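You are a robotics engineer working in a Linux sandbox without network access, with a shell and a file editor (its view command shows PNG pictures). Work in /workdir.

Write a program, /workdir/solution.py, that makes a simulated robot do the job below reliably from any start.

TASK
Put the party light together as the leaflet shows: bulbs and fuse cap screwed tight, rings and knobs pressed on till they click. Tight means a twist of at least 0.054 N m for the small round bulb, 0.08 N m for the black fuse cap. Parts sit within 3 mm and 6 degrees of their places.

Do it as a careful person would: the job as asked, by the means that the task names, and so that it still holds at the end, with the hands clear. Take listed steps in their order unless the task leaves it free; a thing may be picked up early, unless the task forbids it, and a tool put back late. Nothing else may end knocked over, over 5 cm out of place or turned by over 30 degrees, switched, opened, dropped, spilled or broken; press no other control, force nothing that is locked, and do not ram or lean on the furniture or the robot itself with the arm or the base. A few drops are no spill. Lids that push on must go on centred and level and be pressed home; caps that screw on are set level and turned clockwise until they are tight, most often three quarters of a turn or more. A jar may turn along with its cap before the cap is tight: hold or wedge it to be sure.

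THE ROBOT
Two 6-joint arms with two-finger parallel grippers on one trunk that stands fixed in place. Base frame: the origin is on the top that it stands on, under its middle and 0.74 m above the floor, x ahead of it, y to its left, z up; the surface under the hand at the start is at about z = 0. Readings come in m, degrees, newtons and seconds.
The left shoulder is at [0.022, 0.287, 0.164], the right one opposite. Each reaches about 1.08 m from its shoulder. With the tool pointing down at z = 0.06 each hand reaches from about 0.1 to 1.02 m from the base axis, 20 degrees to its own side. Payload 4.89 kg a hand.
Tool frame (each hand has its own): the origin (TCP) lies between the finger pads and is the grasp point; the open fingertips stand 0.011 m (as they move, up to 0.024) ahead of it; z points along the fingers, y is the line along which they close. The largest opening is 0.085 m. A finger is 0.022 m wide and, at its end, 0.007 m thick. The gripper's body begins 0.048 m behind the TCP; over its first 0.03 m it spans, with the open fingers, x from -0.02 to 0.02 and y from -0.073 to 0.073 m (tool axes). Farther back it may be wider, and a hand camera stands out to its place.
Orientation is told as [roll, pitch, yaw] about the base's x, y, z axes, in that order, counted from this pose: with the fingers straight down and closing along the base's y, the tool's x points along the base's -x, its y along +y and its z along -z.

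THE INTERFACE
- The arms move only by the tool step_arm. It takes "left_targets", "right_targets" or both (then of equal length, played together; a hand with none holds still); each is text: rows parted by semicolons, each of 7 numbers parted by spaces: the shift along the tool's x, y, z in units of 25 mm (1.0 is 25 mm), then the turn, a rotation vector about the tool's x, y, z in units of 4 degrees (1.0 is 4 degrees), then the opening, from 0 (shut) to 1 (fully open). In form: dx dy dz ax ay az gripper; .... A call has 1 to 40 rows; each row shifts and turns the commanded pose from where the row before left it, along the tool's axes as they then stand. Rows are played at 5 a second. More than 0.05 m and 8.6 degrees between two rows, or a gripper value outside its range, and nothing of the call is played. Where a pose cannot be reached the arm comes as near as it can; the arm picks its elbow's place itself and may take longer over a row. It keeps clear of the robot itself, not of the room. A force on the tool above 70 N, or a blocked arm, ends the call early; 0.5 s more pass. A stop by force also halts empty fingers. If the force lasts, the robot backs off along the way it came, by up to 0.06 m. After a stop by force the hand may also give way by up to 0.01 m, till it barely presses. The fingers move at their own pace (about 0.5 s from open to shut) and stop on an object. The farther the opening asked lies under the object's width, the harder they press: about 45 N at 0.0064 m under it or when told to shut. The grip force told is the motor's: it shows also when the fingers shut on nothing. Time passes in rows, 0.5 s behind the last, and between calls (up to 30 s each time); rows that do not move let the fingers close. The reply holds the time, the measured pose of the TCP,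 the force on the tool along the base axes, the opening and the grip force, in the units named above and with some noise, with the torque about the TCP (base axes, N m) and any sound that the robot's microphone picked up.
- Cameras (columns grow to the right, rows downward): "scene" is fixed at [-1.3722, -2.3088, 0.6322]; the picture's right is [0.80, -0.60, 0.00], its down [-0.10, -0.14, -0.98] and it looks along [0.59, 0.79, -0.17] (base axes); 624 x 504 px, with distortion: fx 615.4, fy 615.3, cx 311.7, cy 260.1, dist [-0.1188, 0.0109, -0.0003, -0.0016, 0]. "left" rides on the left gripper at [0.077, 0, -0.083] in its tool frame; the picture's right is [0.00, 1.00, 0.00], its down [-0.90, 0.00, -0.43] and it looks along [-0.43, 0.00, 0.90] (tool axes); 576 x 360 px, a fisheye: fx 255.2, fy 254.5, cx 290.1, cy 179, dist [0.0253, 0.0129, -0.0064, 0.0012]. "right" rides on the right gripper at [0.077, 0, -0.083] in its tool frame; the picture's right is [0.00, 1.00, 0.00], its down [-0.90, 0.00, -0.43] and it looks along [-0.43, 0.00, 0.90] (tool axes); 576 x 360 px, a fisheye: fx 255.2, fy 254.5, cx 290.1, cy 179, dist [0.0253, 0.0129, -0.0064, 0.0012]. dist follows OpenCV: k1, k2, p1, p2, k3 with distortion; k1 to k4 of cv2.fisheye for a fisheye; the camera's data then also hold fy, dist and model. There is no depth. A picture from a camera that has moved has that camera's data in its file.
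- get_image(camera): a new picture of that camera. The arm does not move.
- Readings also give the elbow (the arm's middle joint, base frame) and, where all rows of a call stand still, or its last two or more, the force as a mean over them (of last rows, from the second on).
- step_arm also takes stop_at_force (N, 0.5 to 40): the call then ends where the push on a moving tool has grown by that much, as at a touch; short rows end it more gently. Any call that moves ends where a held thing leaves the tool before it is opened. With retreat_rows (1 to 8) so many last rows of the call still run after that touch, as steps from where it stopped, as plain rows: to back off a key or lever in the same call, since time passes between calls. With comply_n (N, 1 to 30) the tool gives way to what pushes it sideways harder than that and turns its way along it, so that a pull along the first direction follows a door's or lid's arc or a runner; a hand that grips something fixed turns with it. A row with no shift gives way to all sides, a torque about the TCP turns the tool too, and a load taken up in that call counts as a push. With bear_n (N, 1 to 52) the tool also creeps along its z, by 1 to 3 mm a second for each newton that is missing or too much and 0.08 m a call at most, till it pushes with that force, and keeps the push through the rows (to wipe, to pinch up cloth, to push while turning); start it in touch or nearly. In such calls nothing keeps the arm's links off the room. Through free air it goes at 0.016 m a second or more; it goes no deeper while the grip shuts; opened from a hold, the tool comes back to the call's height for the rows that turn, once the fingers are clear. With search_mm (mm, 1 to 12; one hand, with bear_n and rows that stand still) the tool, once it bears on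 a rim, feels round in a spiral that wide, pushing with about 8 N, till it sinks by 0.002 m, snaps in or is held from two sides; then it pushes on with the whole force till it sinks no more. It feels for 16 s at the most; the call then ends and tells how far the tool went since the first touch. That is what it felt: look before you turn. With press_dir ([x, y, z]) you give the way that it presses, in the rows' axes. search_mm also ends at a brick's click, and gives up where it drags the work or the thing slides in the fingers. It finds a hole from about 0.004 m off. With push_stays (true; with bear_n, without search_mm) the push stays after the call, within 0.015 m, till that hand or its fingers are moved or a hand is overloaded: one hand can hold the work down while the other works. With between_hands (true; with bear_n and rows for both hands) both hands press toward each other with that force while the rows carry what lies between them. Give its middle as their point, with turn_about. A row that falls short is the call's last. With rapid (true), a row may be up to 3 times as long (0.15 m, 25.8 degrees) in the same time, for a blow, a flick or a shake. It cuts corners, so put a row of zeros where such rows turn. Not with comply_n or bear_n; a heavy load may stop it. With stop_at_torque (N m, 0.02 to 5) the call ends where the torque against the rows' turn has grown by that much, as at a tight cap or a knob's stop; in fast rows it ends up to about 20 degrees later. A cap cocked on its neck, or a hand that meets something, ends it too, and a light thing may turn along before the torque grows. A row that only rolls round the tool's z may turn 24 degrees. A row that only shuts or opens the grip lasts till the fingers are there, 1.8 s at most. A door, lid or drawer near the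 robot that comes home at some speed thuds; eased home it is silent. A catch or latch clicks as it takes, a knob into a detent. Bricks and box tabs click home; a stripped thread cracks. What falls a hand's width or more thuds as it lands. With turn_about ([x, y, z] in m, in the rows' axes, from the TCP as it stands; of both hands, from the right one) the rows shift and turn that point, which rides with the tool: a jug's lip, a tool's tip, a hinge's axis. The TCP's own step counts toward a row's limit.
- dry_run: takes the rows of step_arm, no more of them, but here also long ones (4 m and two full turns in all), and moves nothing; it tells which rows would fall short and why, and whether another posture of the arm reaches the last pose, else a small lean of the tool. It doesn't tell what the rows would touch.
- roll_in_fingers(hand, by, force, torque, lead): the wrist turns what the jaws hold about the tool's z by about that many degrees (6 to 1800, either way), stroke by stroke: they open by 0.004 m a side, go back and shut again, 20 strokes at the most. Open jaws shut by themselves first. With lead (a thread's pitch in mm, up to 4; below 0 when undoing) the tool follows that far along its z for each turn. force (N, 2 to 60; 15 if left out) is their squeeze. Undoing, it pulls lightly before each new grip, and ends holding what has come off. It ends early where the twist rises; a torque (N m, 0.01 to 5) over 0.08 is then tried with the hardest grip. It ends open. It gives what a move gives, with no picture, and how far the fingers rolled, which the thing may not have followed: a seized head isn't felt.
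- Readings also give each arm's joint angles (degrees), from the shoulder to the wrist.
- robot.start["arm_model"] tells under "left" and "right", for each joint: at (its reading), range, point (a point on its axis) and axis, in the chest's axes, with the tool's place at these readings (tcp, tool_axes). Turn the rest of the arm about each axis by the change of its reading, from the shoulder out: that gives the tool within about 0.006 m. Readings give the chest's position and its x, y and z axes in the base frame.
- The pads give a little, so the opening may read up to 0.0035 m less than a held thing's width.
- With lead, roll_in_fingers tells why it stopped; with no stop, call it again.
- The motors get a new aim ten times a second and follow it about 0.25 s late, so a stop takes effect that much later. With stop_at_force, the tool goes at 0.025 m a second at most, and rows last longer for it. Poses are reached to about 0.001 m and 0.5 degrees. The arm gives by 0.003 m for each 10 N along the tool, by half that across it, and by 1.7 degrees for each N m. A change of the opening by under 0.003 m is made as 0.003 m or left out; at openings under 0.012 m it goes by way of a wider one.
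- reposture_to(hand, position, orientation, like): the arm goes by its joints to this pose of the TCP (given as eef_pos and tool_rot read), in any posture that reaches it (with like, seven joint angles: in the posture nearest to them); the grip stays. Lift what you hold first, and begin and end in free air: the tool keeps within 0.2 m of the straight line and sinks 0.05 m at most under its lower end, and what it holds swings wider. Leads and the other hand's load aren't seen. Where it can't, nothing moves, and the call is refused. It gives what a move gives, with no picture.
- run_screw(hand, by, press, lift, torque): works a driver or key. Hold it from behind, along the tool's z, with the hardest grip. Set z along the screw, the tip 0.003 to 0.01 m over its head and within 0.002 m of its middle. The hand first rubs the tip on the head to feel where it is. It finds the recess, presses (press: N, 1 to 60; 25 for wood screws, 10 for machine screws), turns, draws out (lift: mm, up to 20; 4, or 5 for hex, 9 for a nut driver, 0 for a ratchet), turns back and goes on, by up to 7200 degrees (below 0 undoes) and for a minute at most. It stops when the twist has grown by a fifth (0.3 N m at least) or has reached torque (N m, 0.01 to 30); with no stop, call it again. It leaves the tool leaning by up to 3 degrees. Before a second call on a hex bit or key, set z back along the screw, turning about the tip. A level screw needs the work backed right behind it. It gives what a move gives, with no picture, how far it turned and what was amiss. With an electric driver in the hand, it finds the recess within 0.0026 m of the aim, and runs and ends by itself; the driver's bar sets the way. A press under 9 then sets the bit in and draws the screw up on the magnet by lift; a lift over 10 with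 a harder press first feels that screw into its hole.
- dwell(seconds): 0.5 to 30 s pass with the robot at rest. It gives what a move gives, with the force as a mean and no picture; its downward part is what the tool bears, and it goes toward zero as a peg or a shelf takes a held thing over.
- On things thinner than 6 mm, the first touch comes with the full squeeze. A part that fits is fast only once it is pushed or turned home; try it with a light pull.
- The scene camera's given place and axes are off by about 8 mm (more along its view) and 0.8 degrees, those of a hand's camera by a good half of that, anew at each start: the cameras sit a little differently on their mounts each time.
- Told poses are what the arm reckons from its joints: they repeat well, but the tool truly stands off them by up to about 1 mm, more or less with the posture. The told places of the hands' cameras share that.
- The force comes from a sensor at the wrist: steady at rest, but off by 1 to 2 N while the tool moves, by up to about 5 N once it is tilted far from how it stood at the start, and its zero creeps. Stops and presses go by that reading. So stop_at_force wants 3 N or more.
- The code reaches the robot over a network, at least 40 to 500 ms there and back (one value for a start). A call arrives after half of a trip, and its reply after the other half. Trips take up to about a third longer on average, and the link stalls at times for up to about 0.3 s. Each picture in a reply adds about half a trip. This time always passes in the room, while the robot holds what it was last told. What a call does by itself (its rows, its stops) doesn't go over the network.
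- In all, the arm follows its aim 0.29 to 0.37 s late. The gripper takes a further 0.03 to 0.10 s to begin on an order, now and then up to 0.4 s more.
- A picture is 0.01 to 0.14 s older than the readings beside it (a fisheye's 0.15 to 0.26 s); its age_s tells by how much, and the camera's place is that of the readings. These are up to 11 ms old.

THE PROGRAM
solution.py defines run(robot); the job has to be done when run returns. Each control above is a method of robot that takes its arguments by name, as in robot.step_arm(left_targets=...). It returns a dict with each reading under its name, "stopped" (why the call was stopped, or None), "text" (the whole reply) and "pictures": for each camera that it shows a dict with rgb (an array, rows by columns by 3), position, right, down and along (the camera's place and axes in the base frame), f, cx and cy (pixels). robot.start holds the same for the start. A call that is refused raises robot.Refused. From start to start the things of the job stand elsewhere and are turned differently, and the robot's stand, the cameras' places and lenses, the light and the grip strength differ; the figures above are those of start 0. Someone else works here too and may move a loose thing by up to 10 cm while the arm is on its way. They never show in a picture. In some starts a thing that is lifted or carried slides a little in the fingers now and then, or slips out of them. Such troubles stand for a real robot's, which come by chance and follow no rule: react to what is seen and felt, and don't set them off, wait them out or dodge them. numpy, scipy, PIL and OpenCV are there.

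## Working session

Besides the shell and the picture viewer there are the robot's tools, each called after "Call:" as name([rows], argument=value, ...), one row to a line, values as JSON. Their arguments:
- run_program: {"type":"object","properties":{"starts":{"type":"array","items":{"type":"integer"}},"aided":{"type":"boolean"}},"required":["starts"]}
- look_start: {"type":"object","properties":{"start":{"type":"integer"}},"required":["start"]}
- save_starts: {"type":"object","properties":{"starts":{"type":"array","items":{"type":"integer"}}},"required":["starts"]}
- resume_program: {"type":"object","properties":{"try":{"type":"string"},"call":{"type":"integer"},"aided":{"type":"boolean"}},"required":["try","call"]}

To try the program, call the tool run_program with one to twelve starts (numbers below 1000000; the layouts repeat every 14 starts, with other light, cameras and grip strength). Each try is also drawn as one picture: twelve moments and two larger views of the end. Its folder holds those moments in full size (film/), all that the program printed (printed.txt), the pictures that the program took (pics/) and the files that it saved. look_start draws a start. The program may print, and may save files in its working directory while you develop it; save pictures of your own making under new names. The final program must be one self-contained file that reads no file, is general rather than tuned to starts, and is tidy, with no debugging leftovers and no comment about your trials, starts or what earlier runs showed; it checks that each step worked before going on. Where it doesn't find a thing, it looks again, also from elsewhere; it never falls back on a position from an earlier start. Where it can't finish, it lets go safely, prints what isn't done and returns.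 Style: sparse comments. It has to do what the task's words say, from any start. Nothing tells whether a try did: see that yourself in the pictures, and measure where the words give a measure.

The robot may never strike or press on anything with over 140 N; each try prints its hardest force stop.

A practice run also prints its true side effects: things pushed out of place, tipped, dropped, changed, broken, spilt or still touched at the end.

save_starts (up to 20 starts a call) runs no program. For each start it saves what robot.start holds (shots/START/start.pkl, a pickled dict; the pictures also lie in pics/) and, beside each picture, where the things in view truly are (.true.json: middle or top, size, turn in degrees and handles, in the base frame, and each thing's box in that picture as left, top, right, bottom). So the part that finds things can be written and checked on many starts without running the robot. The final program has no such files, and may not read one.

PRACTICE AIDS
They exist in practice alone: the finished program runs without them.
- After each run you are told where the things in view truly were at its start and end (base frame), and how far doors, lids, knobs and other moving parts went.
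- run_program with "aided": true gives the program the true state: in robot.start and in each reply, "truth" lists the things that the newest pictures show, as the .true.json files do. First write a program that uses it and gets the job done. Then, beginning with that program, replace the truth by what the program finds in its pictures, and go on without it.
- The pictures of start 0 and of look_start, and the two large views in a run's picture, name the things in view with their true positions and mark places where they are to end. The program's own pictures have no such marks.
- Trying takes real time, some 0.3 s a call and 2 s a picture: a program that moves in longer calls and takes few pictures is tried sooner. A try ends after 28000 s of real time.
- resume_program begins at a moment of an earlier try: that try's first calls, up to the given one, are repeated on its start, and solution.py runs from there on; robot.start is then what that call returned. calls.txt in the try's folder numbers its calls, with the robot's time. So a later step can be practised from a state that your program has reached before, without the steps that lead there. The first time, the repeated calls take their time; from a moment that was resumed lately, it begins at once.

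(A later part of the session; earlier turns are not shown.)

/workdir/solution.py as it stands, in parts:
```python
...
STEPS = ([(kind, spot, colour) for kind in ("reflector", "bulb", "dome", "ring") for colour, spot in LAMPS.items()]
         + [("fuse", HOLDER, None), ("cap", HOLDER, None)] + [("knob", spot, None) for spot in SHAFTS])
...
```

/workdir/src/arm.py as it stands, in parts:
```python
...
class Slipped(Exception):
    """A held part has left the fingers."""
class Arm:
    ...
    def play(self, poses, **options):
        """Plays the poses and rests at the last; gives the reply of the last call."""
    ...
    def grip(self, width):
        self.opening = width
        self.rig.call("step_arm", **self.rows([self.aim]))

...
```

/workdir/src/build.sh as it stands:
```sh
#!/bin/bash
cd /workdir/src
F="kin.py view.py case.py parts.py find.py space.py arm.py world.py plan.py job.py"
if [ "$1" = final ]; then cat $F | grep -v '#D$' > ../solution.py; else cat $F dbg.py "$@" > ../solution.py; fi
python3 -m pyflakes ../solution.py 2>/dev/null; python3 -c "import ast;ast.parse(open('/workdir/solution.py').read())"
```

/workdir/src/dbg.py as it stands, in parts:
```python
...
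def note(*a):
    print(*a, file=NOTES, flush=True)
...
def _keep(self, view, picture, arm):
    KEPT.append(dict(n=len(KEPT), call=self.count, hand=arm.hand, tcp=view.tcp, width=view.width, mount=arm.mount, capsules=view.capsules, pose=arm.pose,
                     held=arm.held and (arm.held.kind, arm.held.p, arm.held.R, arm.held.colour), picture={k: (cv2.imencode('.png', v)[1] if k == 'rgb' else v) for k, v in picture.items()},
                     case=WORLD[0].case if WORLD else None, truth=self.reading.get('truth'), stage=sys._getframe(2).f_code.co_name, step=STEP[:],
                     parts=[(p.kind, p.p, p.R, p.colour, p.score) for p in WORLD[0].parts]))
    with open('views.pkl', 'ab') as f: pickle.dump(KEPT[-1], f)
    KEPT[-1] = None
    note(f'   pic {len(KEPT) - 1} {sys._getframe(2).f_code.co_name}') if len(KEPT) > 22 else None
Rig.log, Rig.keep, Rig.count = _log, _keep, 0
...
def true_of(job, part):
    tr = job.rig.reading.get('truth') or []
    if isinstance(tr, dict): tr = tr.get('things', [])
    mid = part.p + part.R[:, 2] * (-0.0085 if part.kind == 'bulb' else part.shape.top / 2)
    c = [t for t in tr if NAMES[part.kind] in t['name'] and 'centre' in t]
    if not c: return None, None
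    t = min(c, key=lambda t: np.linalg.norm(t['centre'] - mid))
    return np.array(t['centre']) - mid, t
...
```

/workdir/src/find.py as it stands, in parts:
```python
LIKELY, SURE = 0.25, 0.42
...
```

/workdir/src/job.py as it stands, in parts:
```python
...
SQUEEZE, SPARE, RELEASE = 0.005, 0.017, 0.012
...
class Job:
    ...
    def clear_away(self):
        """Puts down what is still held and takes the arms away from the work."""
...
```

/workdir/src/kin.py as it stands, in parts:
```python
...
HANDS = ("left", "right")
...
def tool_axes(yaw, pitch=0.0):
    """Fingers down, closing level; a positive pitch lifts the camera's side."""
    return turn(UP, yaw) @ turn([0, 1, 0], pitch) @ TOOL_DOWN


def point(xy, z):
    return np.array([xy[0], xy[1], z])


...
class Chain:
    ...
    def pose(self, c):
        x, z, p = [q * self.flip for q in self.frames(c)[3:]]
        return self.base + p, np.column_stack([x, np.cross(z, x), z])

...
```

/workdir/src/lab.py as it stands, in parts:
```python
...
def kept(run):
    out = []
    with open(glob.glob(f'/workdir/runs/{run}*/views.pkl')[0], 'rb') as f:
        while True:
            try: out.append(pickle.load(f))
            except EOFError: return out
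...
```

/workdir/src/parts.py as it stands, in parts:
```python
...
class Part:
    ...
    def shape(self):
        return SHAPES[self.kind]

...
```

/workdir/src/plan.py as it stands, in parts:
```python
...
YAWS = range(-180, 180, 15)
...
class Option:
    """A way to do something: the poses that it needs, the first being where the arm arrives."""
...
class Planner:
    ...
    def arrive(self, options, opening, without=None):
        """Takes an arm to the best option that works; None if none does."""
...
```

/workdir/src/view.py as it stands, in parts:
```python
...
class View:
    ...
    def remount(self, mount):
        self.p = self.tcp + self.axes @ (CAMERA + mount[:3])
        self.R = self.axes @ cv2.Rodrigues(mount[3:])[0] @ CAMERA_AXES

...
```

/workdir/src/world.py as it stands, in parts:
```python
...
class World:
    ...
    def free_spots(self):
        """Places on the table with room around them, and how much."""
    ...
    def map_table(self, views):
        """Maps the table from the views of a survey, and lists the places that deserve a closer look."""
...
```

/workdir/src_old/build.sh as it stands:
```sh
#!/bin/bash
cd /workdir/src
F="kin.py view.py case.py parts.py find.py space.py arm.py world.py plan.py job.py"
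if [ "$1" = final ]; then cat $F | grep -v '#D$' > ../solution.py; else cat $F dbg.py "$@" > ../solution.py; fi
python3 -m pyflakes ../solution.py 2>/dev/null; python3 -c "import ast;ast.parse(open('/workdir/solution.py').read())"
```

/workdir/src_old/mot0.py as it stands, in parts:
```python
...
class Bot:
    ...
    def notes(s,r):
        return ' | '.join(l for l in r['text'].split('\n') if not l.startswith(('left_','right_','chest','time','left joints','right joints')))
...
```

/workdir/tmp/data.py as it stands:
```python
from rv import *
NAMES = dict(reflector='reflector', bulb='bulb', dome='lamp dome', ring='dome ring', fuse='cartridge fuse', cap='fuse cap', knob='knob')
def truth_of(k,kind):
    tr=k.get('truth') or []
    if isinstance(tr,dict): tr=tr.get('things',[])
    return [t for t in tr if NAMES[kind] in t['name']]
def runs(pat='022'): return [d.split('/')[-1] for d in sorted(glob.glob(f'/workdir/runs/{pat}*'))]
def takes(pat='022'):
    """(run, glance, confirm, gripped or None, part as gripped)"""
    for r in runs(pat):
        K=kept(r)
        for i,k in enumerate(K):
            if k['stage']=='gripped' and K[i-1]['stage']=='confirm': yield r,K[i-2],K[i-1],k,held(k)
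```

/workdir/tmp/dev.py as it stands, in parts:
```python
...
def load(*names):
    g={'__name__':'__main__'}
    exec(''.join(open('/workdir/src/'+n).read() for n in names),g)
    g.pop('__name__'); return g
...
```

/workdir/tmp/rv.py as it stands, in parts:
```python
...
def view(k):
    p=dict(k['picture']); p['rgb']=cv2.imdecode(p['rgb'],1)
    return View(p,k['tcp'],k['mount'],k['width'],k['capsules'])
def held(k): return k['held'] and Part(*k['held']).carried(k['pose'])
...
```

```bash
cd /workdir/tmp && cat > t9.py <<'EOF'
from data import *
import types,time
N=dict(reflector=4,bulb=4,dome=4,ring=4,cap=1,knob=2,fuse=1)
st=pickle.load(open('/workdir/shots/0/start.pkl','rb'))
def mapped(K):
    job=Job(types.SimpleNamespace(start=st))
    V=[view(k) for k in K[:22]]
    for h in HANDS:
        vs=[v for v,k in zip(V,K) if k['hand']==h]; m=next((k['mount'] for k in K[22:] if k['hand']==h))
        for v in vs: v.remount(m)
    job.world.case=K[22]['case']; job.world.map_table(V); return job,V
if __name__=='__main__':
  for r in runs(sys.argv[1]):
    K=kept(r); t0=time.time(); job,V=mapped(K); W=job.world
    line=f'{r} %.0fs doubts {len(W.doubts)} '%(time.time()-t0)
    true=[]
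    for k in K:
        if k['held'] and not any(q[0]==k['step'] for q in true): true.append((k['step'],held(k)))
    for kind,n in N.items():
        P=sorted([p for p in W.parts if p.kind==kind],key=lambda p:-p.score)
        line+=f' {kind[:4]}:'+' '.join(('|' if i==n else '')+('(%.2f,%.2f)'%tuple(p.p[:2]) if p.score<SURE or i>=n else '')+'%d'%(p.score*100) for i,p in enumerate(P))+(' MISSING' if len(P)<n else '')
    for s,p in true:
        if not any(q.kind==p.kind and np.linalg.norm((q.p-p.p)[:2])<0.012 for q in W.parts):
            d=[np.linalg.norm(xy-p.p[:2]) for xy in W.doubts]
            line+=f' [{p.kind}({p.p[0]:.2f},{p.p[1]:.2f}) doubt {np.argmin(d)} {min(d):.2f}]'
    print(line,flush=True)
EOF
python3 t9.py 022
```

```text
022_start112 14s doubts 18  refl:56 49 43 (0.29,0.43)41 |(0.16,-0.53)32 bulb:66 66 58 MISSING dome:91 89 83 80 ring:86 85 67 50 |(0.06,0.02)35 cap:89 |(0.31,0.18)35 knob:87 87 fuse:50
022_start113 14s doubts 17  refl:51 51 50 46 bulb:84 79 69 (0.41,-0.00)41 dome:96 90 85 84 ring:75 74 71 67 cap:83 |(0.04,0.20)43 knob:89 81 fuse:50 [ring(0.38,-0.10) doubt 0 0.10]
022_start114 14s doubts 20  refl:53 53 52 52 bulb:77 73 71 62 dome:93 86 84 60 ring:84 78 75 71 cap:83 |(0.36,0.13)30 knob:86 82 fuse:50
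022_start115 14s doubts 20  refl:54 53 52 46 bulb:70 65 63 58 dome:91 88 87 60 ring:89 86 86 73 |(0.06,0.02)33 cap:82 knob:91 85 fuse:50 [cap(0.50,-0.14) doubt 17 0.03]
022_start117 13s doubts 20  refl:60 58 51 42 bulb:77 70 70 (0.09,-0.00)32 dome:94 86 85 84 ring:78 75 72 71 cap:89 |(0.06,0.00)30 knob:89 89 fuse:50
022_start119 12s doubts 21  refl:62 55 48 48 |(0.04,-0.20)31 bulb:74 72 70 MISSING dome:97 94 92 88 ring:84 68 65 53 cap:96 |(0.15,0.12)42 (0.25,0.11)26 (0.70,0.66)25 knob:85 68 fuse:50 [bulb(0.03,-0.20) doubt 0 0.01]
022_start124 13s doubts 18  refl:65 63 60 51 bulb:77 71 70 66 dome:94 88 84 75 ring:86 85 77 62 cap:90 knob:95 73 fuse:50
022_start125 14s doubts 22  refl:63 59 53 52 bulb:78 76 68 66 dome:97 97 96 92 |(0.65,-0.30)30 ring:87 86 85 76 |(0.06,0.01)32 cap:89 knob:85 80 fuse:50
```

```bash
cd /workdir && cat > src/x0.py <<'EOF'

STEPS[:] = [s for s in STEPS if s[2] in ("red", None)][:-1]
EOF
src/build.sh x0.py; python3 -m pyflakes solution.py | head
```

```text
python3.13: No module named pyflakes
```

Call:
run_program(starts=[126,130], aided=true)

```text
start 126: the program ran to its end; ended at 625 s after 282 calls; force stops 0; side effects: none; picture: runs/026_start126/film.png
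truly, at the start (base frame, m): party light case middle [0.353, -0.007, 0.039], turned -91.0 degrees; lamp reflector middle [0.296, 0.43, 0.007], turned -86.0 degrees; red lamp dome middle [0.013, 0.198, 0.026], turned -86.0 degrees; lamp reflector middle [0.151, 0.114, 0.007], turned 126.0 degrees; yellow lamp dome middle [0.398, 0.278, 0.026], turned -11.0 degrees; lamp reflector middle [0.222, 0.222, 0.007], turned -121.0 degrees; green lamp dome middle [0.193, 0.348, 0.026], turned -37.0 degrees; lamp reflector middle [0.348, 0.359, 0.007], turned 133.0 degrees; blue lamp dome middle [0.311, 0.266, 0.026], turned 170.0 degrees; cartridge fuse middle [0.228, -0.436, 0.021], turned -90.0 degrees; small round bulb middle [0.218, -0.045, 0.01], turned -107.0 degrees; chrome dome ring middle [0.162, 0.036, 0.007], turned -94.0 degrees; small round bulb middle [0.348, -0.246, 0.01], turned -153.0 degrees; chrome dome ring middle [0.043, -0.301, 0.007], turned 172.0 degrees; small round bulb middle [0.146, -0.526, 0.01], turned 56.0 degrees; chrome dome ring middle [0.358, -0.503, 0.007], turned -80.0 degrees
truly, at the end (base frame, m): party light case middle [0.352, -0.007, 0.039], turned -92.0 degrees; lamp reflector middle [0.296, 0.43, 0.007], turned -86.0 degrees; red lamp dome middle [0.384, 0.125, 0.09], turned -27.0 degrees; lamp reflector middle [0.151, 0.114, 0.007], turned 126.0 degrees; yellow lamp dome middle [0.398, 0.278, 0.026], turned -11.0 degrees; lamp reflector middle [0.384, 0.124, 0.071], turned 119.0 degrees; green lamp dome middle [0.193, 0.348, 0.026], turned -37.0 degrees; lamp reflector middle [0.348, 0.359, 0.007], turned 133.0 degrees; blue lamp dome middle [0.311, 0.266, 0.026], turned 170.0 degrees; cartridge fuse middle [0.303, -0.138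, 0.074], turned -15.0 degrees; small round bulb middle [0.218, -0.045, 0.01], turned -107.0 degrees; chrome dome ring middle [0.162, 0.036, 0.007], turned -94.0 degrees; small round bulb middle [0.383, 0.124, 0.085], turned 157.0 degrees; chrome dome ring middle [0.043, -0.301, 0.007], turned 172.0 degrees; small round bulb middle [0.146, -0.526, 0.01], turned 56.0 degrees; chrome dome ring middle [0.383, 0.124, 0.065], turned 9.0 degrees
left 0 sim 624.9 real 764

start 130: the program ran to its end; ended at 671 s after 299 calls; force stops 0; side effects: none; picture: runs/026_start130/film.png
truly, at the start (base frame, m): party light case middle [0.305, 0.14, 0.039], turned -90.0 degrees; lamp reflector middle [0.179, 0.659, 0.007], turned -177.0 degrees; red lamp dome middle [0.422, 0.569, 0.026], turned 158.0 degrees; lamp reflector middle [0.16, 0.253, 0.007], turned -108.0 degrees; yellow lamp dome middle [0.307, 0.681, 0.026], turned 94.0 degrees; lamp reflector middle [0.26, 0.395, 0.007], turned -19.0 degrees; green lamp dome middle [0.226, 0.511, 0.026], turned 91.0 degrees; lamp reflector middle [0.441, 0.318, 0.007], turned 7.0 degrees; blue lamp dome middle [0.328, 0.491, 0.026], turned -57.0 degrees; cartridge fuse middle [0.255, -0.292, 0.021], turned -83.0 degrees; small round bulb middle [0.434, 0.144, 0.01], turned -138.0 degrees; chrome dome ring middle [0.357, -0.181, 0.007], turned 58.0 degrees; small round bulb middle [0.434, -0.066, 0.01], turned 115.0 degrees; chrome dome ring middle [0.121, -0.015, 0.007], turned 160.0 degrees; small round bulb middle [0.226, -0.366, 0.01], turned 120.0 degrees; chrome dome ring middle [0.476, -0.248, 0.007], turned -34.0 degrees
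truly, at the end (base frame, m): party light case middle [0.305, 0.14, 0.039], turned -90.0 degrees; red lamp dome middle [0.333, 0.272, 0.09], turned -156.0 degrees; lamp reflector middle [0.26, 0.395, 0.007], turned -19.0 degrees; lamp reflector middle [0.441, 0.318, 0.007], turned 7.0 degrees; chrome dome ring middle [0.357, -0.181, 0.007], turned 58.0 degrees; small round bulb middle [0.434, -0.066, 0.01], turned 115.0 degrees; chrome dome ring middle [0.121, -0.015, 0.007], turned 160.0 degrees; small round bulb middle [0.226, -0.366, 0.01], turned 120.0 degrees; chrome dome ring middle [0.476, -0.248, 0.007], turned -34.0 degrees; small round bulb middle [0.06, -0.131, 0.01], turned -57.0 degrees; chrome dome ring middle [0.332, 0.272, 0.065], turned -103.0 degrees; cream control knob middle [0.301, -0.385, 0.009], turned -74.0 degrees; cream control knob middle [0.259, 0.273, 0.069], turned 48.0 degrees; black fuse cap middle [0.258, 0.009, 0.084], turned -15.0 degrees
left 0 sim 670.7 real 781
```

```bash
cd /workdir && cat > tmp/summ.py <<'EOF'
import sys,re,glob
import numpy as np
def steps(f):
    cur=None
    for l in open(f):
        l=l.rstrip()
        if l.startswith('=='):
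            if cur: yield cur
            cur=[l]
        elif cur is not None: cur.append(l)
    if cur: yield cur
def short(l):
    l=re.sub(r'np.float64|array|TRUE |believed ','',l); l=re.sub(r'\s+',' ',l).replace('[ ','[').replace(' ]',']').replace('tilt ','t').replace('the twist at the wrist rose to the torque asked for','T')
    if l.startswith((' down',' felt')): l=l.split('[')[0]
    if 'doubts' in l: l='SURVEY '+l[l.index('doubts'):]
    return l.strip()
def odd(st):
    t='\n'.join(st)
    if t.count('take ')!=1 or 'LOST' in t or 'Trace' in t or t.count(' down ')>1 or 'search' in t or 'leant' in t or 'blocked' in t or t.count('touch z')>1: return True
    for m in re.finditer(r'TRUE (hand|set|grip|fast) \[(.*?)\] tilt (\d+)',t):
        if np.abs(np.array(m[2].split(),float)[:2]).max()>2.4 or (m[1]!='grip' and int(m[3])>3): return True
    return False
if __name__=='__main__':
  for f in sorted(glob.glob(f'/workdir/runs/{sys.argv[1]}*/notes.txt')):
    print('#',f.split('/')[-2])
    for st in steps(f):
        if (len(sys.argv)>4 or odd(st)) and (len(sys.argv)<3 or re.search(sys.argv[2],st[0])):
            L=[short(l) for l in st if not re.match(r'\s+(pic|case|dry|glance \[\(|TRUE table|confirm|grip 0|\[\d+ )|calibration|      ',l) or 'leant' in l or 'blocked' in l]
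            print(' '.join(L)[:int(sys.argv[3]) if len(sys.argv)>3 else 700])
EOF
python3 tmp/summ.py 026 . 600 all
```

```text
# 026_start126
== reflector red t=116.1 call 56 take reflector [0.221 0.222 0.] right (-165, 0) grip [-0. -0. 0.] t0 seat (75,) hand [-0.1 0.2 -0.3] t0 down 8.1 felt -0.5 seen [0.3 -0.4] 0.63 set [-0.2 0.5 -0.5] t0
== bulb red t=161.2 call 77 take bulb [0.345 -0.239 0.012] right (0, 0) grip [0.5 -0.6 0.3] t77 lay down at [0.49 -0.33 0.031] axis [0.02 0.97 0.22] tool [-0. -0. -1.] take bulb [0.49 -0.33 0.012] right (15, 40) grip [0.4 -0.3 0.7] t77 seat (75,) hand [0.4 0.1 1.1] t0 down 0.7 seen [-0.3 -0.6] 0.52 set [0.2 0.1 -0.5] t0 rolled 1022.0 T z 47.0 fast [-1.6 -0.2 -8.5] t0
== dome red t=301.1 call 119 take red dome [0.013 0.199 0.] right (-15, 0) grip [1.5 -0.1 -0.] t0 seat (45,) hand [0.4 0.8 -0.3] t0 down -0.5 seen [0. 0.7] 0.63 set [-0.3 0.6 -0.5] t0
== ring red t=340.7 call 139 take ring [0.359 -0.503 0.] right (-45, 0) grip [-0.4 0.4 -0.5] t0 seat (45,) hand [0.2 0.3 -0.5] t0 down -0.3 seen [-0.4 -0.1] 0.52 set [-1. -0.1 -0.3] t0 touch z 34.7 press 30 True z 33.7 fast [-1.3 -0.4 -1.3] t0
== fuse None t=405.7 call 169 take fuse [0.228 -0.435 0.005] right (0, 12) grip [0.1 -0.5 0.] t1 seat (75,) hand [-0.1 0.1 0.5] t1 down -0.3 seen [0.1 -1.] 0.61 set [-0.4 -0.4 -0.5] t0
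== cap None t=442.3 call 188 take cap [0.29 -0.258 0.] right (15, 0) seat (45,) down 0.5 seen [-1. 0.2] 0.40 rolled 1070.0 None z 45.0 rolled 0.0 T z 45.2
== knob None t=566.1 call 217 take knob [0.391 -0.34 0.] right (0, 0) seat (-30,) down 7.8 felt -0.9 seen [-0.6 -0.2] 0.74 touch z 44.8 press 30 True z 43.3
# 026_start130
== reflector red t=126.2 call 58 take reflector [0.16 0.253 0.] right (-150, 0) grip [-0.7 -0.2 0.] t0 seat (75,) hand [-1. -0.1 0.3] t0 down 9.0 felt 0.6 seen [-0.1 -0.5] 0.69 set [0.2 0.2 0.6] t0
== bulb red t=165.3 call 78 take bulb [0.429 0.15 0.012] left (180, 25) grip [-1. 0.1 -0.1] t77 lay down at [0.45 0.146 0.03] axis [-0.01 0.97 0.22] tool [-0. 0.42 -0.91] take bulb [0.45 0.15 0.012] left (0, 40) grip [0.4 0.7 0.7] t77 seat (60,) hand [0.6 -0. 0.5] t1 down 1.0 seen [-0.7 -0.1] 0.67 set [-1.1 0.2 0.6] t0 rolled 1063.0 T z 48.6 fast [-1.6 -0. -7.4] t0
== dome red t=326.5 call 122 take red dome [0.422 0.57 0.] left (0, 0) grip [0.8 -0.3 -0.] t0 seat (45,) hand [0.4 0.5 -0.6] t1 down 0.6 seen [0.3 0.3] 0.56 set [-0.2 -0.1 0.6] t0
== ring red t=365.6 call 142 take ring [0.442 0.057 0.] left (15, 0) grip [-0.4 0.5 -0.5] t0 seat (45,) hand [352.5 -51. 115.7] t0 down 4.2 felt 0.6 seen [-0.5 -0.1] 0.47 set [-212.2 -287.1 -58.2] t0 touch z 36.0 press 30 True z 34.9 fast [-212.2 -287.1 -58.2] t0
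== fuse None t=427.4 call 173 take fuse [0.254 -0.293 0.005] left (-15, 0) grip [-0.3 0.7 -0.] t0 seat (45,) hand [-0.5 0.8 0.1] t0 down 0.6 seen [0.1 0.4] 0.50 set [0.1 0.2 0.6] t0
== cap None t=467.7 call 193 take cap [0.048 -0.208 0.] left (15, 0) seat (45,) down 1.2 seen [-0.3 0.5] 0.55 rolled 1076.0 T z 44.5
== knob None t=583.2 call 220 take knob [0.355 -0.321 0.] right (0, 0) take knob [0.465 -0.171 0.] right (15, 0) grip [-1. 0. -0.3] t0 seat (-30,) down 8.8 felt 0.7 seen [-0.4 -0.] 0.79 touch z 45.4 press 30 True z 44.0
```

```bash
cd /workdir && cat > src/x0.py <<'EOF'

STEPS[:] = [s for s in STEPS if s[2] in ("red", None) and s[0] != 'bulb'][:-1]
_seat, DROPPED = Job.seat, []
def seat(self, arm, spot):
    if STEP in DROPPED: return _seat(self, arm, spot)
    DROPPED.append(STEP[:])
    rng = np.random.default_rng(int(abs(self.world.case[0]) * 1e6) + len(DROPPED))
    pitch = rng.choice([0, 50, 70, 85]) if arm.held.kind in ('dome', 'fuse') else rng.choice([55, 70, 85, 95])
    options = [Option(arm, [(point(s, 0.13), tool_axes(yaw, pitch))], -400 * r + rng.uniform(0, 5)) for s, r in self.world.free_spots() for yaw in YAWS]
    self.planner.arrive(options, arm.held.shape.width + RELEASE)
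    note(f'   DROP pitch {pitch} at {np.round(arm.pose[0], 3)}')
    arm.grip(arm.held.shape.width + 0.01)
    arm.play([arm.aim] * 5)
    raise Slipped(arm)
Job.seat = seat
_fp2 = Job.fit_part
def _fp3(self, *a):
    try: _fp2(self, *a)
    except Stuck as e:
        note(f'   STUCK {e}'); print('stuck', a[0], e); self.clear_away()
Job.fit_part = _fp3
_rec = recognise
def recognise(kind, colour, xy, views):
    part = _rec(kind, colour, xy, views)
    d, t = true_of(JOB[0], part)
    if d is not None: note(f"   TRUE rec {np.round(d * 1000, 1)} tilt {t['tilt']} yaw {t['yaw']}")
    return part
JOB = []
_ji = Job.__init__
def _jinit(self, robot): _ji(self, robot); JOB.append(self)
Job.__init__ = _jinit
EOF
sed -i "s/if len(KEPT) > 22 else None/if sys._getframe(2).f_code.co_name != 'survey' else None/" src/dbg.py; src/build.sh x0.py
```

```text
(no output)
```

Call:
run_program(starts=[127,128,129,132,134,135], aided=true)

```text
start 127: the program ran to its end; ended at 2032 s after 1016 calls; force stops 0; side effects: none; picture: runs/027_start127/film.png
truly, at the start (base frame, m): party light case middle [0.229, 0.139, 0.039], turned 1.0 degrees; lamp reflector middle [0.4, 0.588, 0.007], turned -132.0 degrees; red lamp dome middle [0.317, 0.35, 0.026], turned 106.0 degrees; lamp reflector middle [0.269, 0.494, 0.007], turned -24.0 degrees; yellow lamp dome middle [0.309, 0.646, 0.026], turned -16.0 degrees; lamp reflector middle [0.191, 0.386, 0.007], turned -3.0 degrees; green lamp dome middle [0.211, 0.565, 0.026], turned 100.0 degrees; lamp reflector middle [0.122, 0.314, 0.007], turned 150.0 degrees; blue lamp dome middle [0.403, 0.355, 0.026], turned -87.0 degrees; cartridge fuse middle [0.163, -0.259, 0.021], turned -94.0 degrees; small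 round bulb middle [0.406, -0.138, 0.01], turned 171.0 degrees; chrome dome ring middle [0.563, -0.234, 0.007], turned 164.0 degrees; small round bulb middle [0.413, -0.01, 0.01], turned -160.0 degrees; chrome dome ring middle [0.298, -0.33, 0.007], turned 1.0 degrees; small round bulb middle [0.592, -0.153, 0.01], turned 76.0 degrees; chrome dome ring middle [0.303, -0.073, 0.007], turned -164.0 degrees
truly, at the end (base frame, m): party light case middle [0.229, 0.139, 0.039], turned 1.0 degrees; red lamp dome middle [0.097, 0.165, 0.09], turned 113.0 degrees; lamp reflector middle [0.269, 0.494, 0.007], turned -24.0 degrees; yellow lamp dome middle [0.298, 0.665, 0.026], turned -36.0 degrees; lamp reflector middle [0.191, 0.386, 0.007], turned -3.0 degrees; green lamp dome middle [0.211, 0.565, 0.026], turned 100.0 degrees; lamp reflector middle [0.122, 0.314, 0.007], turned 150.0 degrees; blue lamp dome middle [0.403, 0.355, 0.026], turned -87.0 degrees; cartridge fuse middle [0.362, 0.095, 0.074], turned 119.0 degrees; small round bulb middle [0.406, -0.138, 0.01], turned 171.0 degrees; chrome dome ring middle [0.097, 0.164, 0.065], turned 139.0 degrees; small round bulb middle [0.413, -0.01, 0.01], turned -160.0 degrees; chrome dome ring middle [0.298, -0.33, 0.007], turned 1.0 degrees; small round bulb middle [0.592, -0.153, 0.01], turned 76.0 degrees; chrome dome ring middle [0.303, -0.073, 0.007], turned -164.0 degrees; small round bulb middle [0.257, -0.151, 0.01], turned -69.0 degrees
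stuck cap the cap doesn't go in
left 0 sim 2032.3 real 1927

start 128: the program ran to its end; ended at 2358 s after 1221 calls; force stops 0; side effects: party dome on the floor; party ring on the floor; party reflector on the floor; picture: runs/027_start128/film.png
truly, at the start (base frame, m): party light case middle [0.301, -0.058, 0.039], turned -89.0 degrees; lamp reflector middle [0.424, 0.403, 0.007], turned 143.0 degrees; red lamp dome middle [0.125, 0.229, 0.026], turned -58.0 degrees; lamp reflector middle [0.226, 0.237, 0.007], turned 55.0 degrees; yellow lamp dome middle [0.416, 0.266, 0.026], turned 65.0 degrees; lamp reflector middle [0.422, -0.01, 0.007], turned -8.0 degrees; green lamp dome middle [0.129, -0.014, 0.026], turned 174.0 degrees; lamp reflector middle [0.11, 0.074, 0.007], turned -20.0 degrees; blue lamp dome middle [0.261, 0.377, 0.026], turned -11.0 degrees; cartridge fuse middle [0.215, -0.478, 0.021], turned -87.0 degrees; small round bulb middle [0.419, -0.316, 0.01], turned 69.0 degrees; chrome dome ring middle [0.132, -0.567, 0.007], turned -52.0 degrees; small round bulb middle [0.351, -0.288, 0.01], turned 146.0 degrees; chrome dome ring middle [0.341, -0.382, 0.007], turned 12.0 degrees; small round bulb middle [0.56, -0.327, 0.01], turned -130.0 degrees; chrome dome ring middle [0.473, -0.557, 0.007], turned -178.0 degrees
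truly, at the end (base frame, m): 
stuck dome no dome is to be found
stuck ring the hands don't get to where they overlook the table
stuck fuse the hands don't get to where they overlook the table
stuck cap the cap doesn't go in
stuck knob the hands don't get to where they overlook the table
left 0 sim 2358.2 real 2245

start 129: the program ran to its end; ended at 3176 s after 1345 calls; force stops 1, the hardest at 70 N; side effects: party dome on the floor; party ring on the floor; lamp soap was pushed out of place; picture: runs/027_start129/film.png
truly, at the start (base frame, m): party light case middle [0.328, 0.051, 0.039], turned -90.0 degrees; lamp reflector middle [0.235, 0.463, 0.007], turned -43.0 degrees; red lamp dome middle [0.178, 0.338, 0.026], turned 72.0 degrees; lamp reflector middle [0.144, 0.145, 0.007], turned 175.0 degrees; yellow lamp dome middle [0.35, 0.446, 0.026], turned -107.0 degrees; lamp reflector middle [0.163, 0.528, 0.007], turned -27.0 degrees; green lamp dome middle [0.056, 0.115, 0.026], turned -14.0 degrees; lamp reflector middle [0.291, 0.34, 0.007], turned -75.0 degrees; blue lamp dome middle [0.425, 0.315, 0.026], turned -101.0 degrees; cartridge fuse middle [0.218, -0.403, 0.021], turned -89.0 degrees; small round bulb middle [0.12, -0.065, 0.01], turned 77.0 degrees; chrome dome ring middle [0.446, -0.302, 0.007], turned -125.0 degrees; small round bulb middle [0.211, 0.155, 0.01], turned -37.0 degrees; chrome dome ring middle [0.271, -0.496, 0.007], turned -67.0 degrees; small round bulb middle [0.195, 0.04, 0.01], turned 108.0 degrees; chrome dome ring middle [0.389, -0.199, 0.007], turned -176.0 degrees
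truly, at the end (base frame, m): party light case middle [0.327, 0.051, 0.039], turned -90.0 degrees; lamp reflector middle [0.354, 0.184, 0.071], turned 2.0 degrees; lamp reflector middle [0.144, 0.145, 0.007], turned 175.0 degrees; yellow lamp dome middle [0.35, 0.446, 0.026], turned -107.0 degrees; green lamp dome middle [0.056, 0.115, 0.026], turned -14.0 degrees; lamp reflector middle [0.291, 0.34, 0.007], turned -75.0 degrees; blue lamp dome middle [0.425, 0.315, 0.026], turned -101.0 degrees; small round bulb middle [0.12, -0.065, 0.01], turned 77.0 degrees; chrome dome ring middle [0.446, -0.302, 0.007], turned -125.0 degrees; small round bulb middle [0.211, 0.155, 0.01], turned -37.0 degrees; chrome dome ring middle [0.271, -0.496, 0.007], turned -67.0 degrees; small round bulb middle [0.195, 0.04, 0.01], turned 108.0 degrees; small round bulb middle [0.012, -0.217, 0.01], turned 165.0 degrees; chrome dome ring middle [0.354, 0.184, 0.065], turned 76.0 degrees; cream control knob middle [0.086, 0.608, 0.013], turned -176.0 degrees; cream control knob middle [0.479, -0.411, 0.009], turned -171.0 degrees
stuck dome no dome is to be found
stuck knob the hands don't get to where they overlook the table
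left 0 sim 3175.9 real 2700

start 132: the program ran to its end; ended at 1601 s after 795 calls; force stops 0; side effects: party knob on the floor; picture: runs/027_start132/film.png
truly, at the start (base frame, m): party light case middle [0.305, 0.14, 0.039], turned -90.0 degrees; lamp reflector middle [0.18, 0.184, 0.007], turned -155.0 degrees; red lamp dome middle [0.357, 0.407, 0.026], turned -106.0 degrees; lamp reflector middle [0.068, 0.305, 0.007], turned -91.0 degrees; yellow lamp dome middle [0.425, 0.506, 0.026], turned 27.0 degrees; lamp reflector middle [0.177, 0.109, 0.007], turned -65.0 degrees; green lamp dome middle [0.185, 0.508, 0.026], turned 95.0 degrees; lamp reflector middle [0.177, 0.423, 0.007], turned -144.0 degrees; blue lamp dome middle [0.326, 0.582, 0.026], turned 12.0 degrees; cartridge fuse middle [0.244, -0.279, 0.021], turned -104.0 degrees; small round bulb middle [0.178, 0.033, 0.01], turned -45.0 degrees; chrome dome ring middle [0.447, 0.082, 0.007], turned 114.0 degrees; small round bulb middle [0.374, -0.155, 0.01], turned -108.0 degrees; chrome dome ring middle [0.383, -0.225, 0.007], turned -79.0 degrees; small round bulb middle [0.473, -0.207, 0.01], turned 135.0 degrees; chrome dome ring middle [0.444, -0.123, 0.007], turned 15.0 degrees
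truly, at the end (base frame, m): party light case middle [0.305, 0.14, 0.039], turned -90.0 degrees; lamp reflector middle [0.18, 0.184, 0.007], turned -155.0 degrees; red lamp dome middle [0.332, 0.271, 0.09], turned 59.0 degrees; yellow lamp dome middle [0.425, 0.506, 0.026], turned 27.0 degrees; lamp reflector middle [0.177, 0.109, 0.007], turned -65.0 degrees; lamp reflector middle [0.177, 0.423, 0.007], turned -144.0 degrees; small round bulb middle [0.178, 0.033, 0.01], turned -45.0 degrees; chrome dome ring middle [0.332, 0.272, 0.065], turned -89.0 degrees; small round bulb middle [0.374, -0.155, 0.01], turned -108.0 degrees; chrome dome ring middle [0.383, -0.225, 0.007], turned -79.0 degrees; small round bulb middle [0.473, -0.207, 0.01], turned 135.0 degrees; chrome dome ring middle [0.444, -0.123, 0.007], turned 15.0 degrees; small round bulb middle [0.16, -0.32, 0.01], turned -121.0 degrees; chrome dome ring middle [0.332, -0.376, 0.007], turned -23.0 degrees; cream control knob middle [0.259, 0.272, 0.069], turned -11.0 degrees; cream control knob middle [0.254, -1.273, -0.731], turned 122.0 degrees
left 0 sim 1600.8 real 1647

start 134: the program ran to its end; ended at 3113 s after 1562 calls; force stops 1, the hardest at 102 N; side effects: party dome on the floor; lamp soap was pushed out of place; picture: runs/027_start134/film.png
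truly, at the start (base frame, m): party light case middle [0.288, -0.012, 0.039], turned -92.0 degrees; lamp reflector middle [0.399, 0.306, 0.007], turned -175.0 degrees; red lamp dome middle [0.399, 0.474, 0.026], turned 86.0 degrees; lamp reflector middle [0.266, 0.304, 0.007], turned 178.0 degrees; yellow lamp dome middle [0.019, 0.151, 0.026], turned -148.0 degrees; lamp reflector middle [0.306, 0.224, 0.007], turned -150.0 degrees; green lamp dome middle [0.215, 0.411, 0.026], turned 98.0 degrees; lamp reflector middle [0.155, 0.089, 0.007], turned 123.0 degrees; blue lamp dome middle [0.434, 0.014, 0.026], turned -166.0 degrees; cartridge fuse middle [0.183, -0.446, 0.021], turned -81.0 degrees; small round bulb middle [0.384, -0.432, 0.01], turned -175.0 degrees; chrome dome ring middle [0.307, -0.266, 0.007], turned -91.0 degrees; small round bulb middle [0.272, -0.436, 0.01], turned 51.0 degrees; chrome dome ring middle [0.503, -0.286, 0.007], turned -80.0 degrees; small round bulb middle [0.137, -0.029, 0.01], turned -10.0 degrees; chrome dome ring middle [0.41, -0.26, 0.007], turned -82.0 degrees
truly, at the end (base frame, m): party light case middle [0.288, -0.012, 0.039], turned -92.0 degrees; lamp reflector middle [0.32, 0.119, 0.071], turned -92.0 degrees; lamp reflector middle [0.266, 0.304, 0.007], turned 178.0 degrees; yellow lamp dome middle [0.019, 0.151, 0.026], turned -148.0 degrees; lamp reflector middle [0.306, 0.224, 0.007], turned -150.0 degrees; green lamp dome middle [0.215, 0.411, 0.026], turned 98.0 degrees; lamp reflector middle [0.155, 0.089, 0.007], turned 123.0 degrees; blue lamp dome middle [0.434, 0.014, 0.026], turned -166.0 degrees; cartridge fuse middle [0.348, 0.332, 0.003], turned -19.0 degrees; small round bulb middle [0.384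, -0.432, 0.01], turned -175.0 degrees; chrome dome ring middle [0.307, -0.266, 0.007], turned -91.0 degrees; small round bulb middle [0.272, -0.436, 0.01], turned 51.0 degrees; chrome dome ring middle [0.503, -0.286, 0.007], turned -80.0 degrees; small round bulb middle [0.137, -0.029, 0.01], turned -10.0 degrees; chrome dome ring middle [0.41, -0.26, 0.007], turned -82.0 degrees; small round bulb middle [0.334, -0.357, 0.01], turned 50.0 degrees
stuck dome no dome is to be found
stuck ring the hands don't get to where they overlook the table
stuck fuse the hands don't get to where they overlook the table
left 0 sim 3112.5 real 2694

start 135: the program ran to its end; ended at 1291 s after 592 calls; force stops 0; side effects: lamp soap tipped; party knob on the floor; lamp soap was pushed out of place; lamp basket was pushed out of place; picture: runs/027_start135/film.png
truly, at the start (base frame, m): party light case middle [0.305, 0.14, 0.039], turned -90.0 degrees; lamp reflector middle [0.294, 0.515, 0.007], turned -39.0 degrees; red lamp dome middle [0.422, 0.6, 0.026], turned 69.0 degrees; lamp reflector middle [0.428, 0.461, 0.007], turned 104.0 degrees; yellow lamp dome middle [0.333, 0.408, 0.026], turned -70.0 degrees; lamp reflector middle [0.112, 0.232, 0.007], turned -29.0 degrees; green lamp dome middle [0.131, 0.578, 0.026], turned -80.0 degrees; lamp reflector middle [0.17, 0.385, 0.007], turned 73.0 degrees; blue lamp dome middle [0.442, 0.277, 0.026], turned 95.0 degrees; cartridge fuse middle [0.216, -0.309, 0.021], turned -91.0 degrees; chrome dome ring middle [0.585, -0.135, 0.007], turned 73.0 degrees; small round bulb middle [0.335, -0.27, 0.01], turned 148.0 degrees; chrome dome ring middle [0.452, -0.129, 0.007], turned -122.0 degrees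; chrome dome ring middle [0.328, -0.125, 0.007], turned -154.0 degrees; small round bulb middle [0.403, -0.24, 0.01], turned 70.0 degrees; chrome dome ring middle [0.496, -0.321, 0.007], turned -112.0 degrees
truly, at the end (base frame, m): party light case middle [0.305, 0.14, 0.039], turned -90.0 degrees; lamp reflector middle [0.294, 0.515, 0.007], turned -39.0 degrees; red lamp dome middle [0.387, -0.406, 0.024], turned -100.0 degrees; lamp reflector middle [0.332, 0.272, 0.071], turned 127.0 degrees; yellow lamp dome middle [0.333, 0.408, 0.026], turned -70.0 degrees; lamp reflector middle [0.112, 0.232, 0.007], turned -29.0 degrees; green lamp dome middle [0.131, 0.578, 0.026], turned -80.0 degrees; lamp reflector middle [0.17, 0.385, 0.007], turned 73.0 degrees; blue lamp dome middle [0.442, 0.277, 0.026], turned 95.0 degrees; cartridge fuse middle [0.23, 0.591, 0.016], turned 30.0 degrees; small round bulb middle [0.096, 0.153, 0.01], turned 177.0 degrees; chrome dome ring middle [0.332, 0.272, 0.065], turned 179.0 degrees; small round bulb middle [0.335, -0.27, 0.01], turned 148.0 degrees; chrome dome ring middle [0.452, -0.129, 0.007], turned -122.0 degrees; small round bulb middle [0.071, 0.093, 0.01], turned -23.0 degrees; chrome dome ring middle [0.328, -0.125, 0.007], turned -154.0 degrees
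stuck dome the hands don't get to where they overlook the table
stuck fuse the hands don't get to where they overlook the table
left 0 sim 1290.9 real 1304
```

```bash
cd /workdir && cat > tmp/rec.py <<'EOF'
import sys,re,glob
from summ import steps,short
for f in sorted(glob.glob(f'/workdir/runs/{sys.argv[1]}*/notes.txt')):
    print('#',f.split('/')[-2])
    for st in steps(f):
        if len(sys.argv)>3 and not re.search(sys.argv[3],st[0]): continue
        out=[]
        for l in st:
            if re.match(r'\s+(pic|case|dry|glance \[\(|TRUE (table|hand|set|fast|grip)|confirm|grip 0|seen|touch|press|LOST|search|\[\d+ )|calibration|      ',l) and not re.search('leant|blocked|above 70|too high',l): continue
            l=short(l)
            if l.startswith('SURVEY'): l='SURV%d'%l.count('[0.')
            l=re.sub(r'recognised (\w+ )?\w+ \[(.*?)\] \[.*? (\S+)\]',r'R[\2] \3',l)
            if re.match(r'R\[.* 0\.[01]\d$',l): l='r'
            if l.startswith('rec ') and out[-1]=='r' and max(abs(float(x)) for x in re.search(r'\[(.*?)\]',l)[1].split())>40: continue
            l=re.sub(r'lay down at \[.*?\] axis \[.* (\S+)\] tool \[.* (\S+)\]',r'lay a\1 t\2',l)
            out.append(l[:150])
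        print(' '.join(out)[:int(sys.argv[2])])
EOF
cd tmp; python3 rec.py 027_start12 620
```

```text
# 027_start127
== reflector red t=145.7 call 56 take reflector [0.4 0.588 0.] left (45, 0) DROP pitch 70 at [0.429 -0.45 0.13] SURV3 rec [-0. -0.3 0.] t0 yaw -25.0 R[0.465 -0.473 0.007] 1. 0.55 take reflector [0.465 -0.473 0.] right (120, 0) seat (150,) down 11.7 felt 0.0
== dome red t=378.1 call 143 take red dome [0.318 0.351 0.] left (15, 0) take red dome [0.318 0.35 0.] left (15, 0) glance [] take red dome [0.259 0.393 0.] left (15, 12) DROP pitch 85 at [0.39 0.53 0.13] SURV10 rec [0.4 -1. -0.2] t94 yaw 60.0 R[0.276 0.57 0.024] -0.07 0.79 take red dome [0.255 0.585 0.026] left (0, 47) seat (90,) down -0.4
== ring red t=591.1 call 230 take ring [0.564 -0.234 0.] right (0, 0) DROP pitch 95 at [0.43 -0.45 0.129] SURV4 rec [-0. 0.7 0.5] t180 yaw 74.0 R[0.442 -0.427 0.006] -1. 0.59 take ring [0.442 -0.427 0.013] right (60, -30) lay a-0. t-0.5 rec [-0.4 0.4 0.4] t90 yaw -150.0 R[0.427 -0.451 0.03] 0. 0.49 take ring [0.424 -0.446 0.03] right (0, 58) seat (150,) down 1.2
== fuse None t=870.9 call 343 take fuse [0.164 -0.26 0.005] right (90, 12) DROP pitch 50 at [0.43 -0.45 0.13] SURV2 rec [-0.3 -0.6 -0.1] t90 yaw 165.0 R[0.442 -0.403 0.003] 0. 0.58 take fuse [0.446 -0.388 0.003] right (0, 58) seat (135,) down 3.2
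== cap None t=1059.9 call 421 take cap [0.545 -0.147 0.] right (135, -15) DROP pitch 70 at [0.429 -0.45 0.131] SURV4 R[0.396 -0.391 0.012] -1. 0.86 take cap [0.396 -0.391 0.023] right (60, -30) lay a-1. t-0.87 R[0.41 -0.351 0.012] -1. 0.90 take cap [0.41 -0.351 0.023] right (-120, -30) lay a-1. t-0.87 R[0.41 -0.35 0.012] -1. 0.88 take cap [0.41 -0.35 0.023] right (60, -30) lay a-1. t-0.87 R[0.411 -0.35 0.012] -1. 0.88 take cap [0.411 -0.35 0.023] right (-105, -30) lay a-1. t-0.87 R[0.41 -0.349 0.012] -1. 0.88 take cap [0.41 -0.349 0.023] right (60, -30) lay a-1. t-0.87 R[0.411 -0.35 0.012] -1. 0.89 take cap [0.41
== knob None t=1693.5 call 706 take knob [0.085 -0.223 0.] right (60, 12) take knob [0.365 -0.257 0.] right (15, 0) DROP pitch 55 at [0.49 -0.25 0.13] SURV3 r R[0.424 -0.091 0.009] -1. 0.80 take knob [0.424 -0.091 0.018] right (-90, -30) lay a-1. t-0.87 R[0.391 -0.27 0.009] -1. 0.70 take knob [0.391 -0.27 0.018] right (120, 60) lay a-0. t-0.87 R[0.393 -0.271 0.012] 0. 0.65 take knob [0.393 -0.28 0.012] right (0, 52) seat (90,) down 9.0 felt 0.3
# 027_start128
== reflector red t=119.2 call 56 take reflector [0.422 -0.01 0.] left (-15, 0) DROP pitch 85 at [0.31 0.59 0.13] SURV3 rec [113.3 -235.3 -11.7] t0 yaw 143.0 r rec [1.2 -0.2 0.] t0 yaw -20.0 R[0.109 0.074 0.007] 1. 0.42 take reflector [0.109 0.074 0.] left (-30, 0) rec [-0.2 1. 0.] t0 yaw 55.0 R[0.226 0.236 0.007] 1. 0.29 take reflector [0.226 0.236 0.] left (-120, 12) seat (45,) down 0.0
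== dome red t=338.0 call 153 take red dome [0.125 0.229 0.] left (-45, 12) DROP pitch 70 at [0.309 0.591 0.128] SURV6 rec [-42.5 -303. 1.8] t0 yaw -11.0 r r r r r r r r r r r r r r r r r r r r r r r r r r r SURV0 rec [-117.4 -158.7 1.8] t0 yaw 174.0 r r r r r r r r r r r r r r r r r r r r r STUCK no dome is to be found
== ring red t=1664.9 call 583 take ring [0.132 -0.567 0.] right (-75, 25) DROP pitch 55 at [0.309 0.59 0.128] STUCK the hands don't get to where they overlook the table
== fuse None t=1725.6 call 604 take fuse [0.215 -0.478 0.005] right (-45, 25) DROP pitch 0 at [0.17 0.25 0.131] STUCK the hands don't get to where they overlook the table
== cap None t=1766.6 call 622 take cap [0.33 -0.536 0.] right (-105, 0) DROP pitch 85 at [0.49 -0.43 0.129] SURV4 R[0.483 -0.557 0.012] -1. 0.74 take cap [0.483 -0.557 0.023] right (120, -30) lay a-1. t-0.87 R[0.489 -0.43 0.012] -1. 0.76 take cap [0.489 -0.43 0.023] right (-60, -30) R[0.486 -0.43 0.012] -1. 0.67 take cap [0.486 -0.43 0.023] right (120, -30) lay a-1. t-0.87 R[0.489 -0.432 0.012] -1. 0.76 take cap [0.489 -0.432 0.023] right (-60, -30) R[0.487 -0.431 0.012] -1. 0.69 take cap [0.487 -0.431 0.023] right (120, -30) lay a-1. t-0.87 R[0.489 -0.432 0.012] -1. 0.73 take cap [0.489 -0.432 0.023] right (-60,
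== knob None t=2324.2 call 886 take knob [0.443 -0.226 0.] right (15, 0) DROP pitch 70 at [0.171 0.251 0.13] STUCK the hands don't get to where they overlook the table
# 027_start129
== reflector red t=135.8 call 56 take reflector [0.236 0.463 0.] left (-165, -15) DROP pitch 55 at [0.311 0.59 0.13] SURV3 rec [0.6 0.3 0.] t0 yaw -88.0 R[0.346 0.568 0.007] 1. 0.52 take reflector [0.346 0.568 0.] left (-45, 0) seat (45,) down 10.9 felt -0.1
== dome red t=330.3 call 136 take red dome [0.178 0.339 0.] left (-45, 25) DROP pitch 70 at [0.31 0.59 0.13] SURV5 rec [-0. -304.5 1.8] t0 yaw -107.0 r r r r r r r r r rec [6. -2. 1.8] t0 yaw -14.0 r r r r r r r r r r r r r r r R[0.65 -0.391 0.026] 1. 0.61 take red dome [0.65 -0.391 0.] right (30, 0) SURV3 rec [188. -81. 0.] t0 yaw -107.0 r r r r r rec [1.5 5. 0.] t0 yaw -14.0 r r r r r r r r r r r r r STUCK no dome is to be found
== ring red t=2116.2 call 600 take ring [0.388 -0.199 0.] right (60, 0) DROP pitch 55 at [0.288 0.59 0.131] SURV4 rec [284. -833.5 0.5] t0 yaw -125.0 r r R[0.245 0.811 0.03] 0. 0.20 rec [-152.9 400.9 -762.6] t0 yaw 145.0 R[0.477 0.751 0.03] 0. 0.28 take ring [0.476 0.757 0.03] left (180, 0) glance [] rec [186.9 -314.8 0.5] t0 yaw -67.0 R[0.084 -0.181 0.006] 1. 0.68 take ring [0.084 -0.181 0.] left (-120, 0) seat (45,) down 0.2
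== fuse None t=2442.0 call 721 take fuse [0.217 -0.403 0.005] left (-105, 0) DROP pitch 0 at [0.31 0.59 0.13] SURV4 rec [1.4 -0.8 -0.1] t90 yaw -31.0 R[0.3 0.574 0.003] 0. 0.63 take fuse [0.308 0.587 0.003] left (180, 0) SURV3 rec [1. -0.4 -0.1] t90 yaw 154.0 R[0.312 0.573 0.003] 0. 0.63 take fuse [0.305 0.559 0.003] left (0, 58) seat (45,) down 2.0
== cap None t=2767.0 call 861 take cap [0.508 -0.211 0.] right (15, 0) DROP pitch 70 at [0.35 -0.39 0.129] SURV2 R[0.265 -0.387 0.012] 0. 0.69 take cap [0.273 -0.378 0.012] right (180, 30) lay a-0. t-0.87 R[0.35 -0.389 0.012] 0. 0.81 take cap [0.35 -0.378 0.012] right (0, 58) seat (45,) down 2.0 rolled 1060.0 None z 44.8 rolled 8.0 T z 45.3
== knob None t=3090.5 call 971 take knob [0.127 -0.28 0.] left (-135, 0) DROP pitch 85 at [0.311 0.59 0.129] STUCK the hands don't get to where they overlook the table
```

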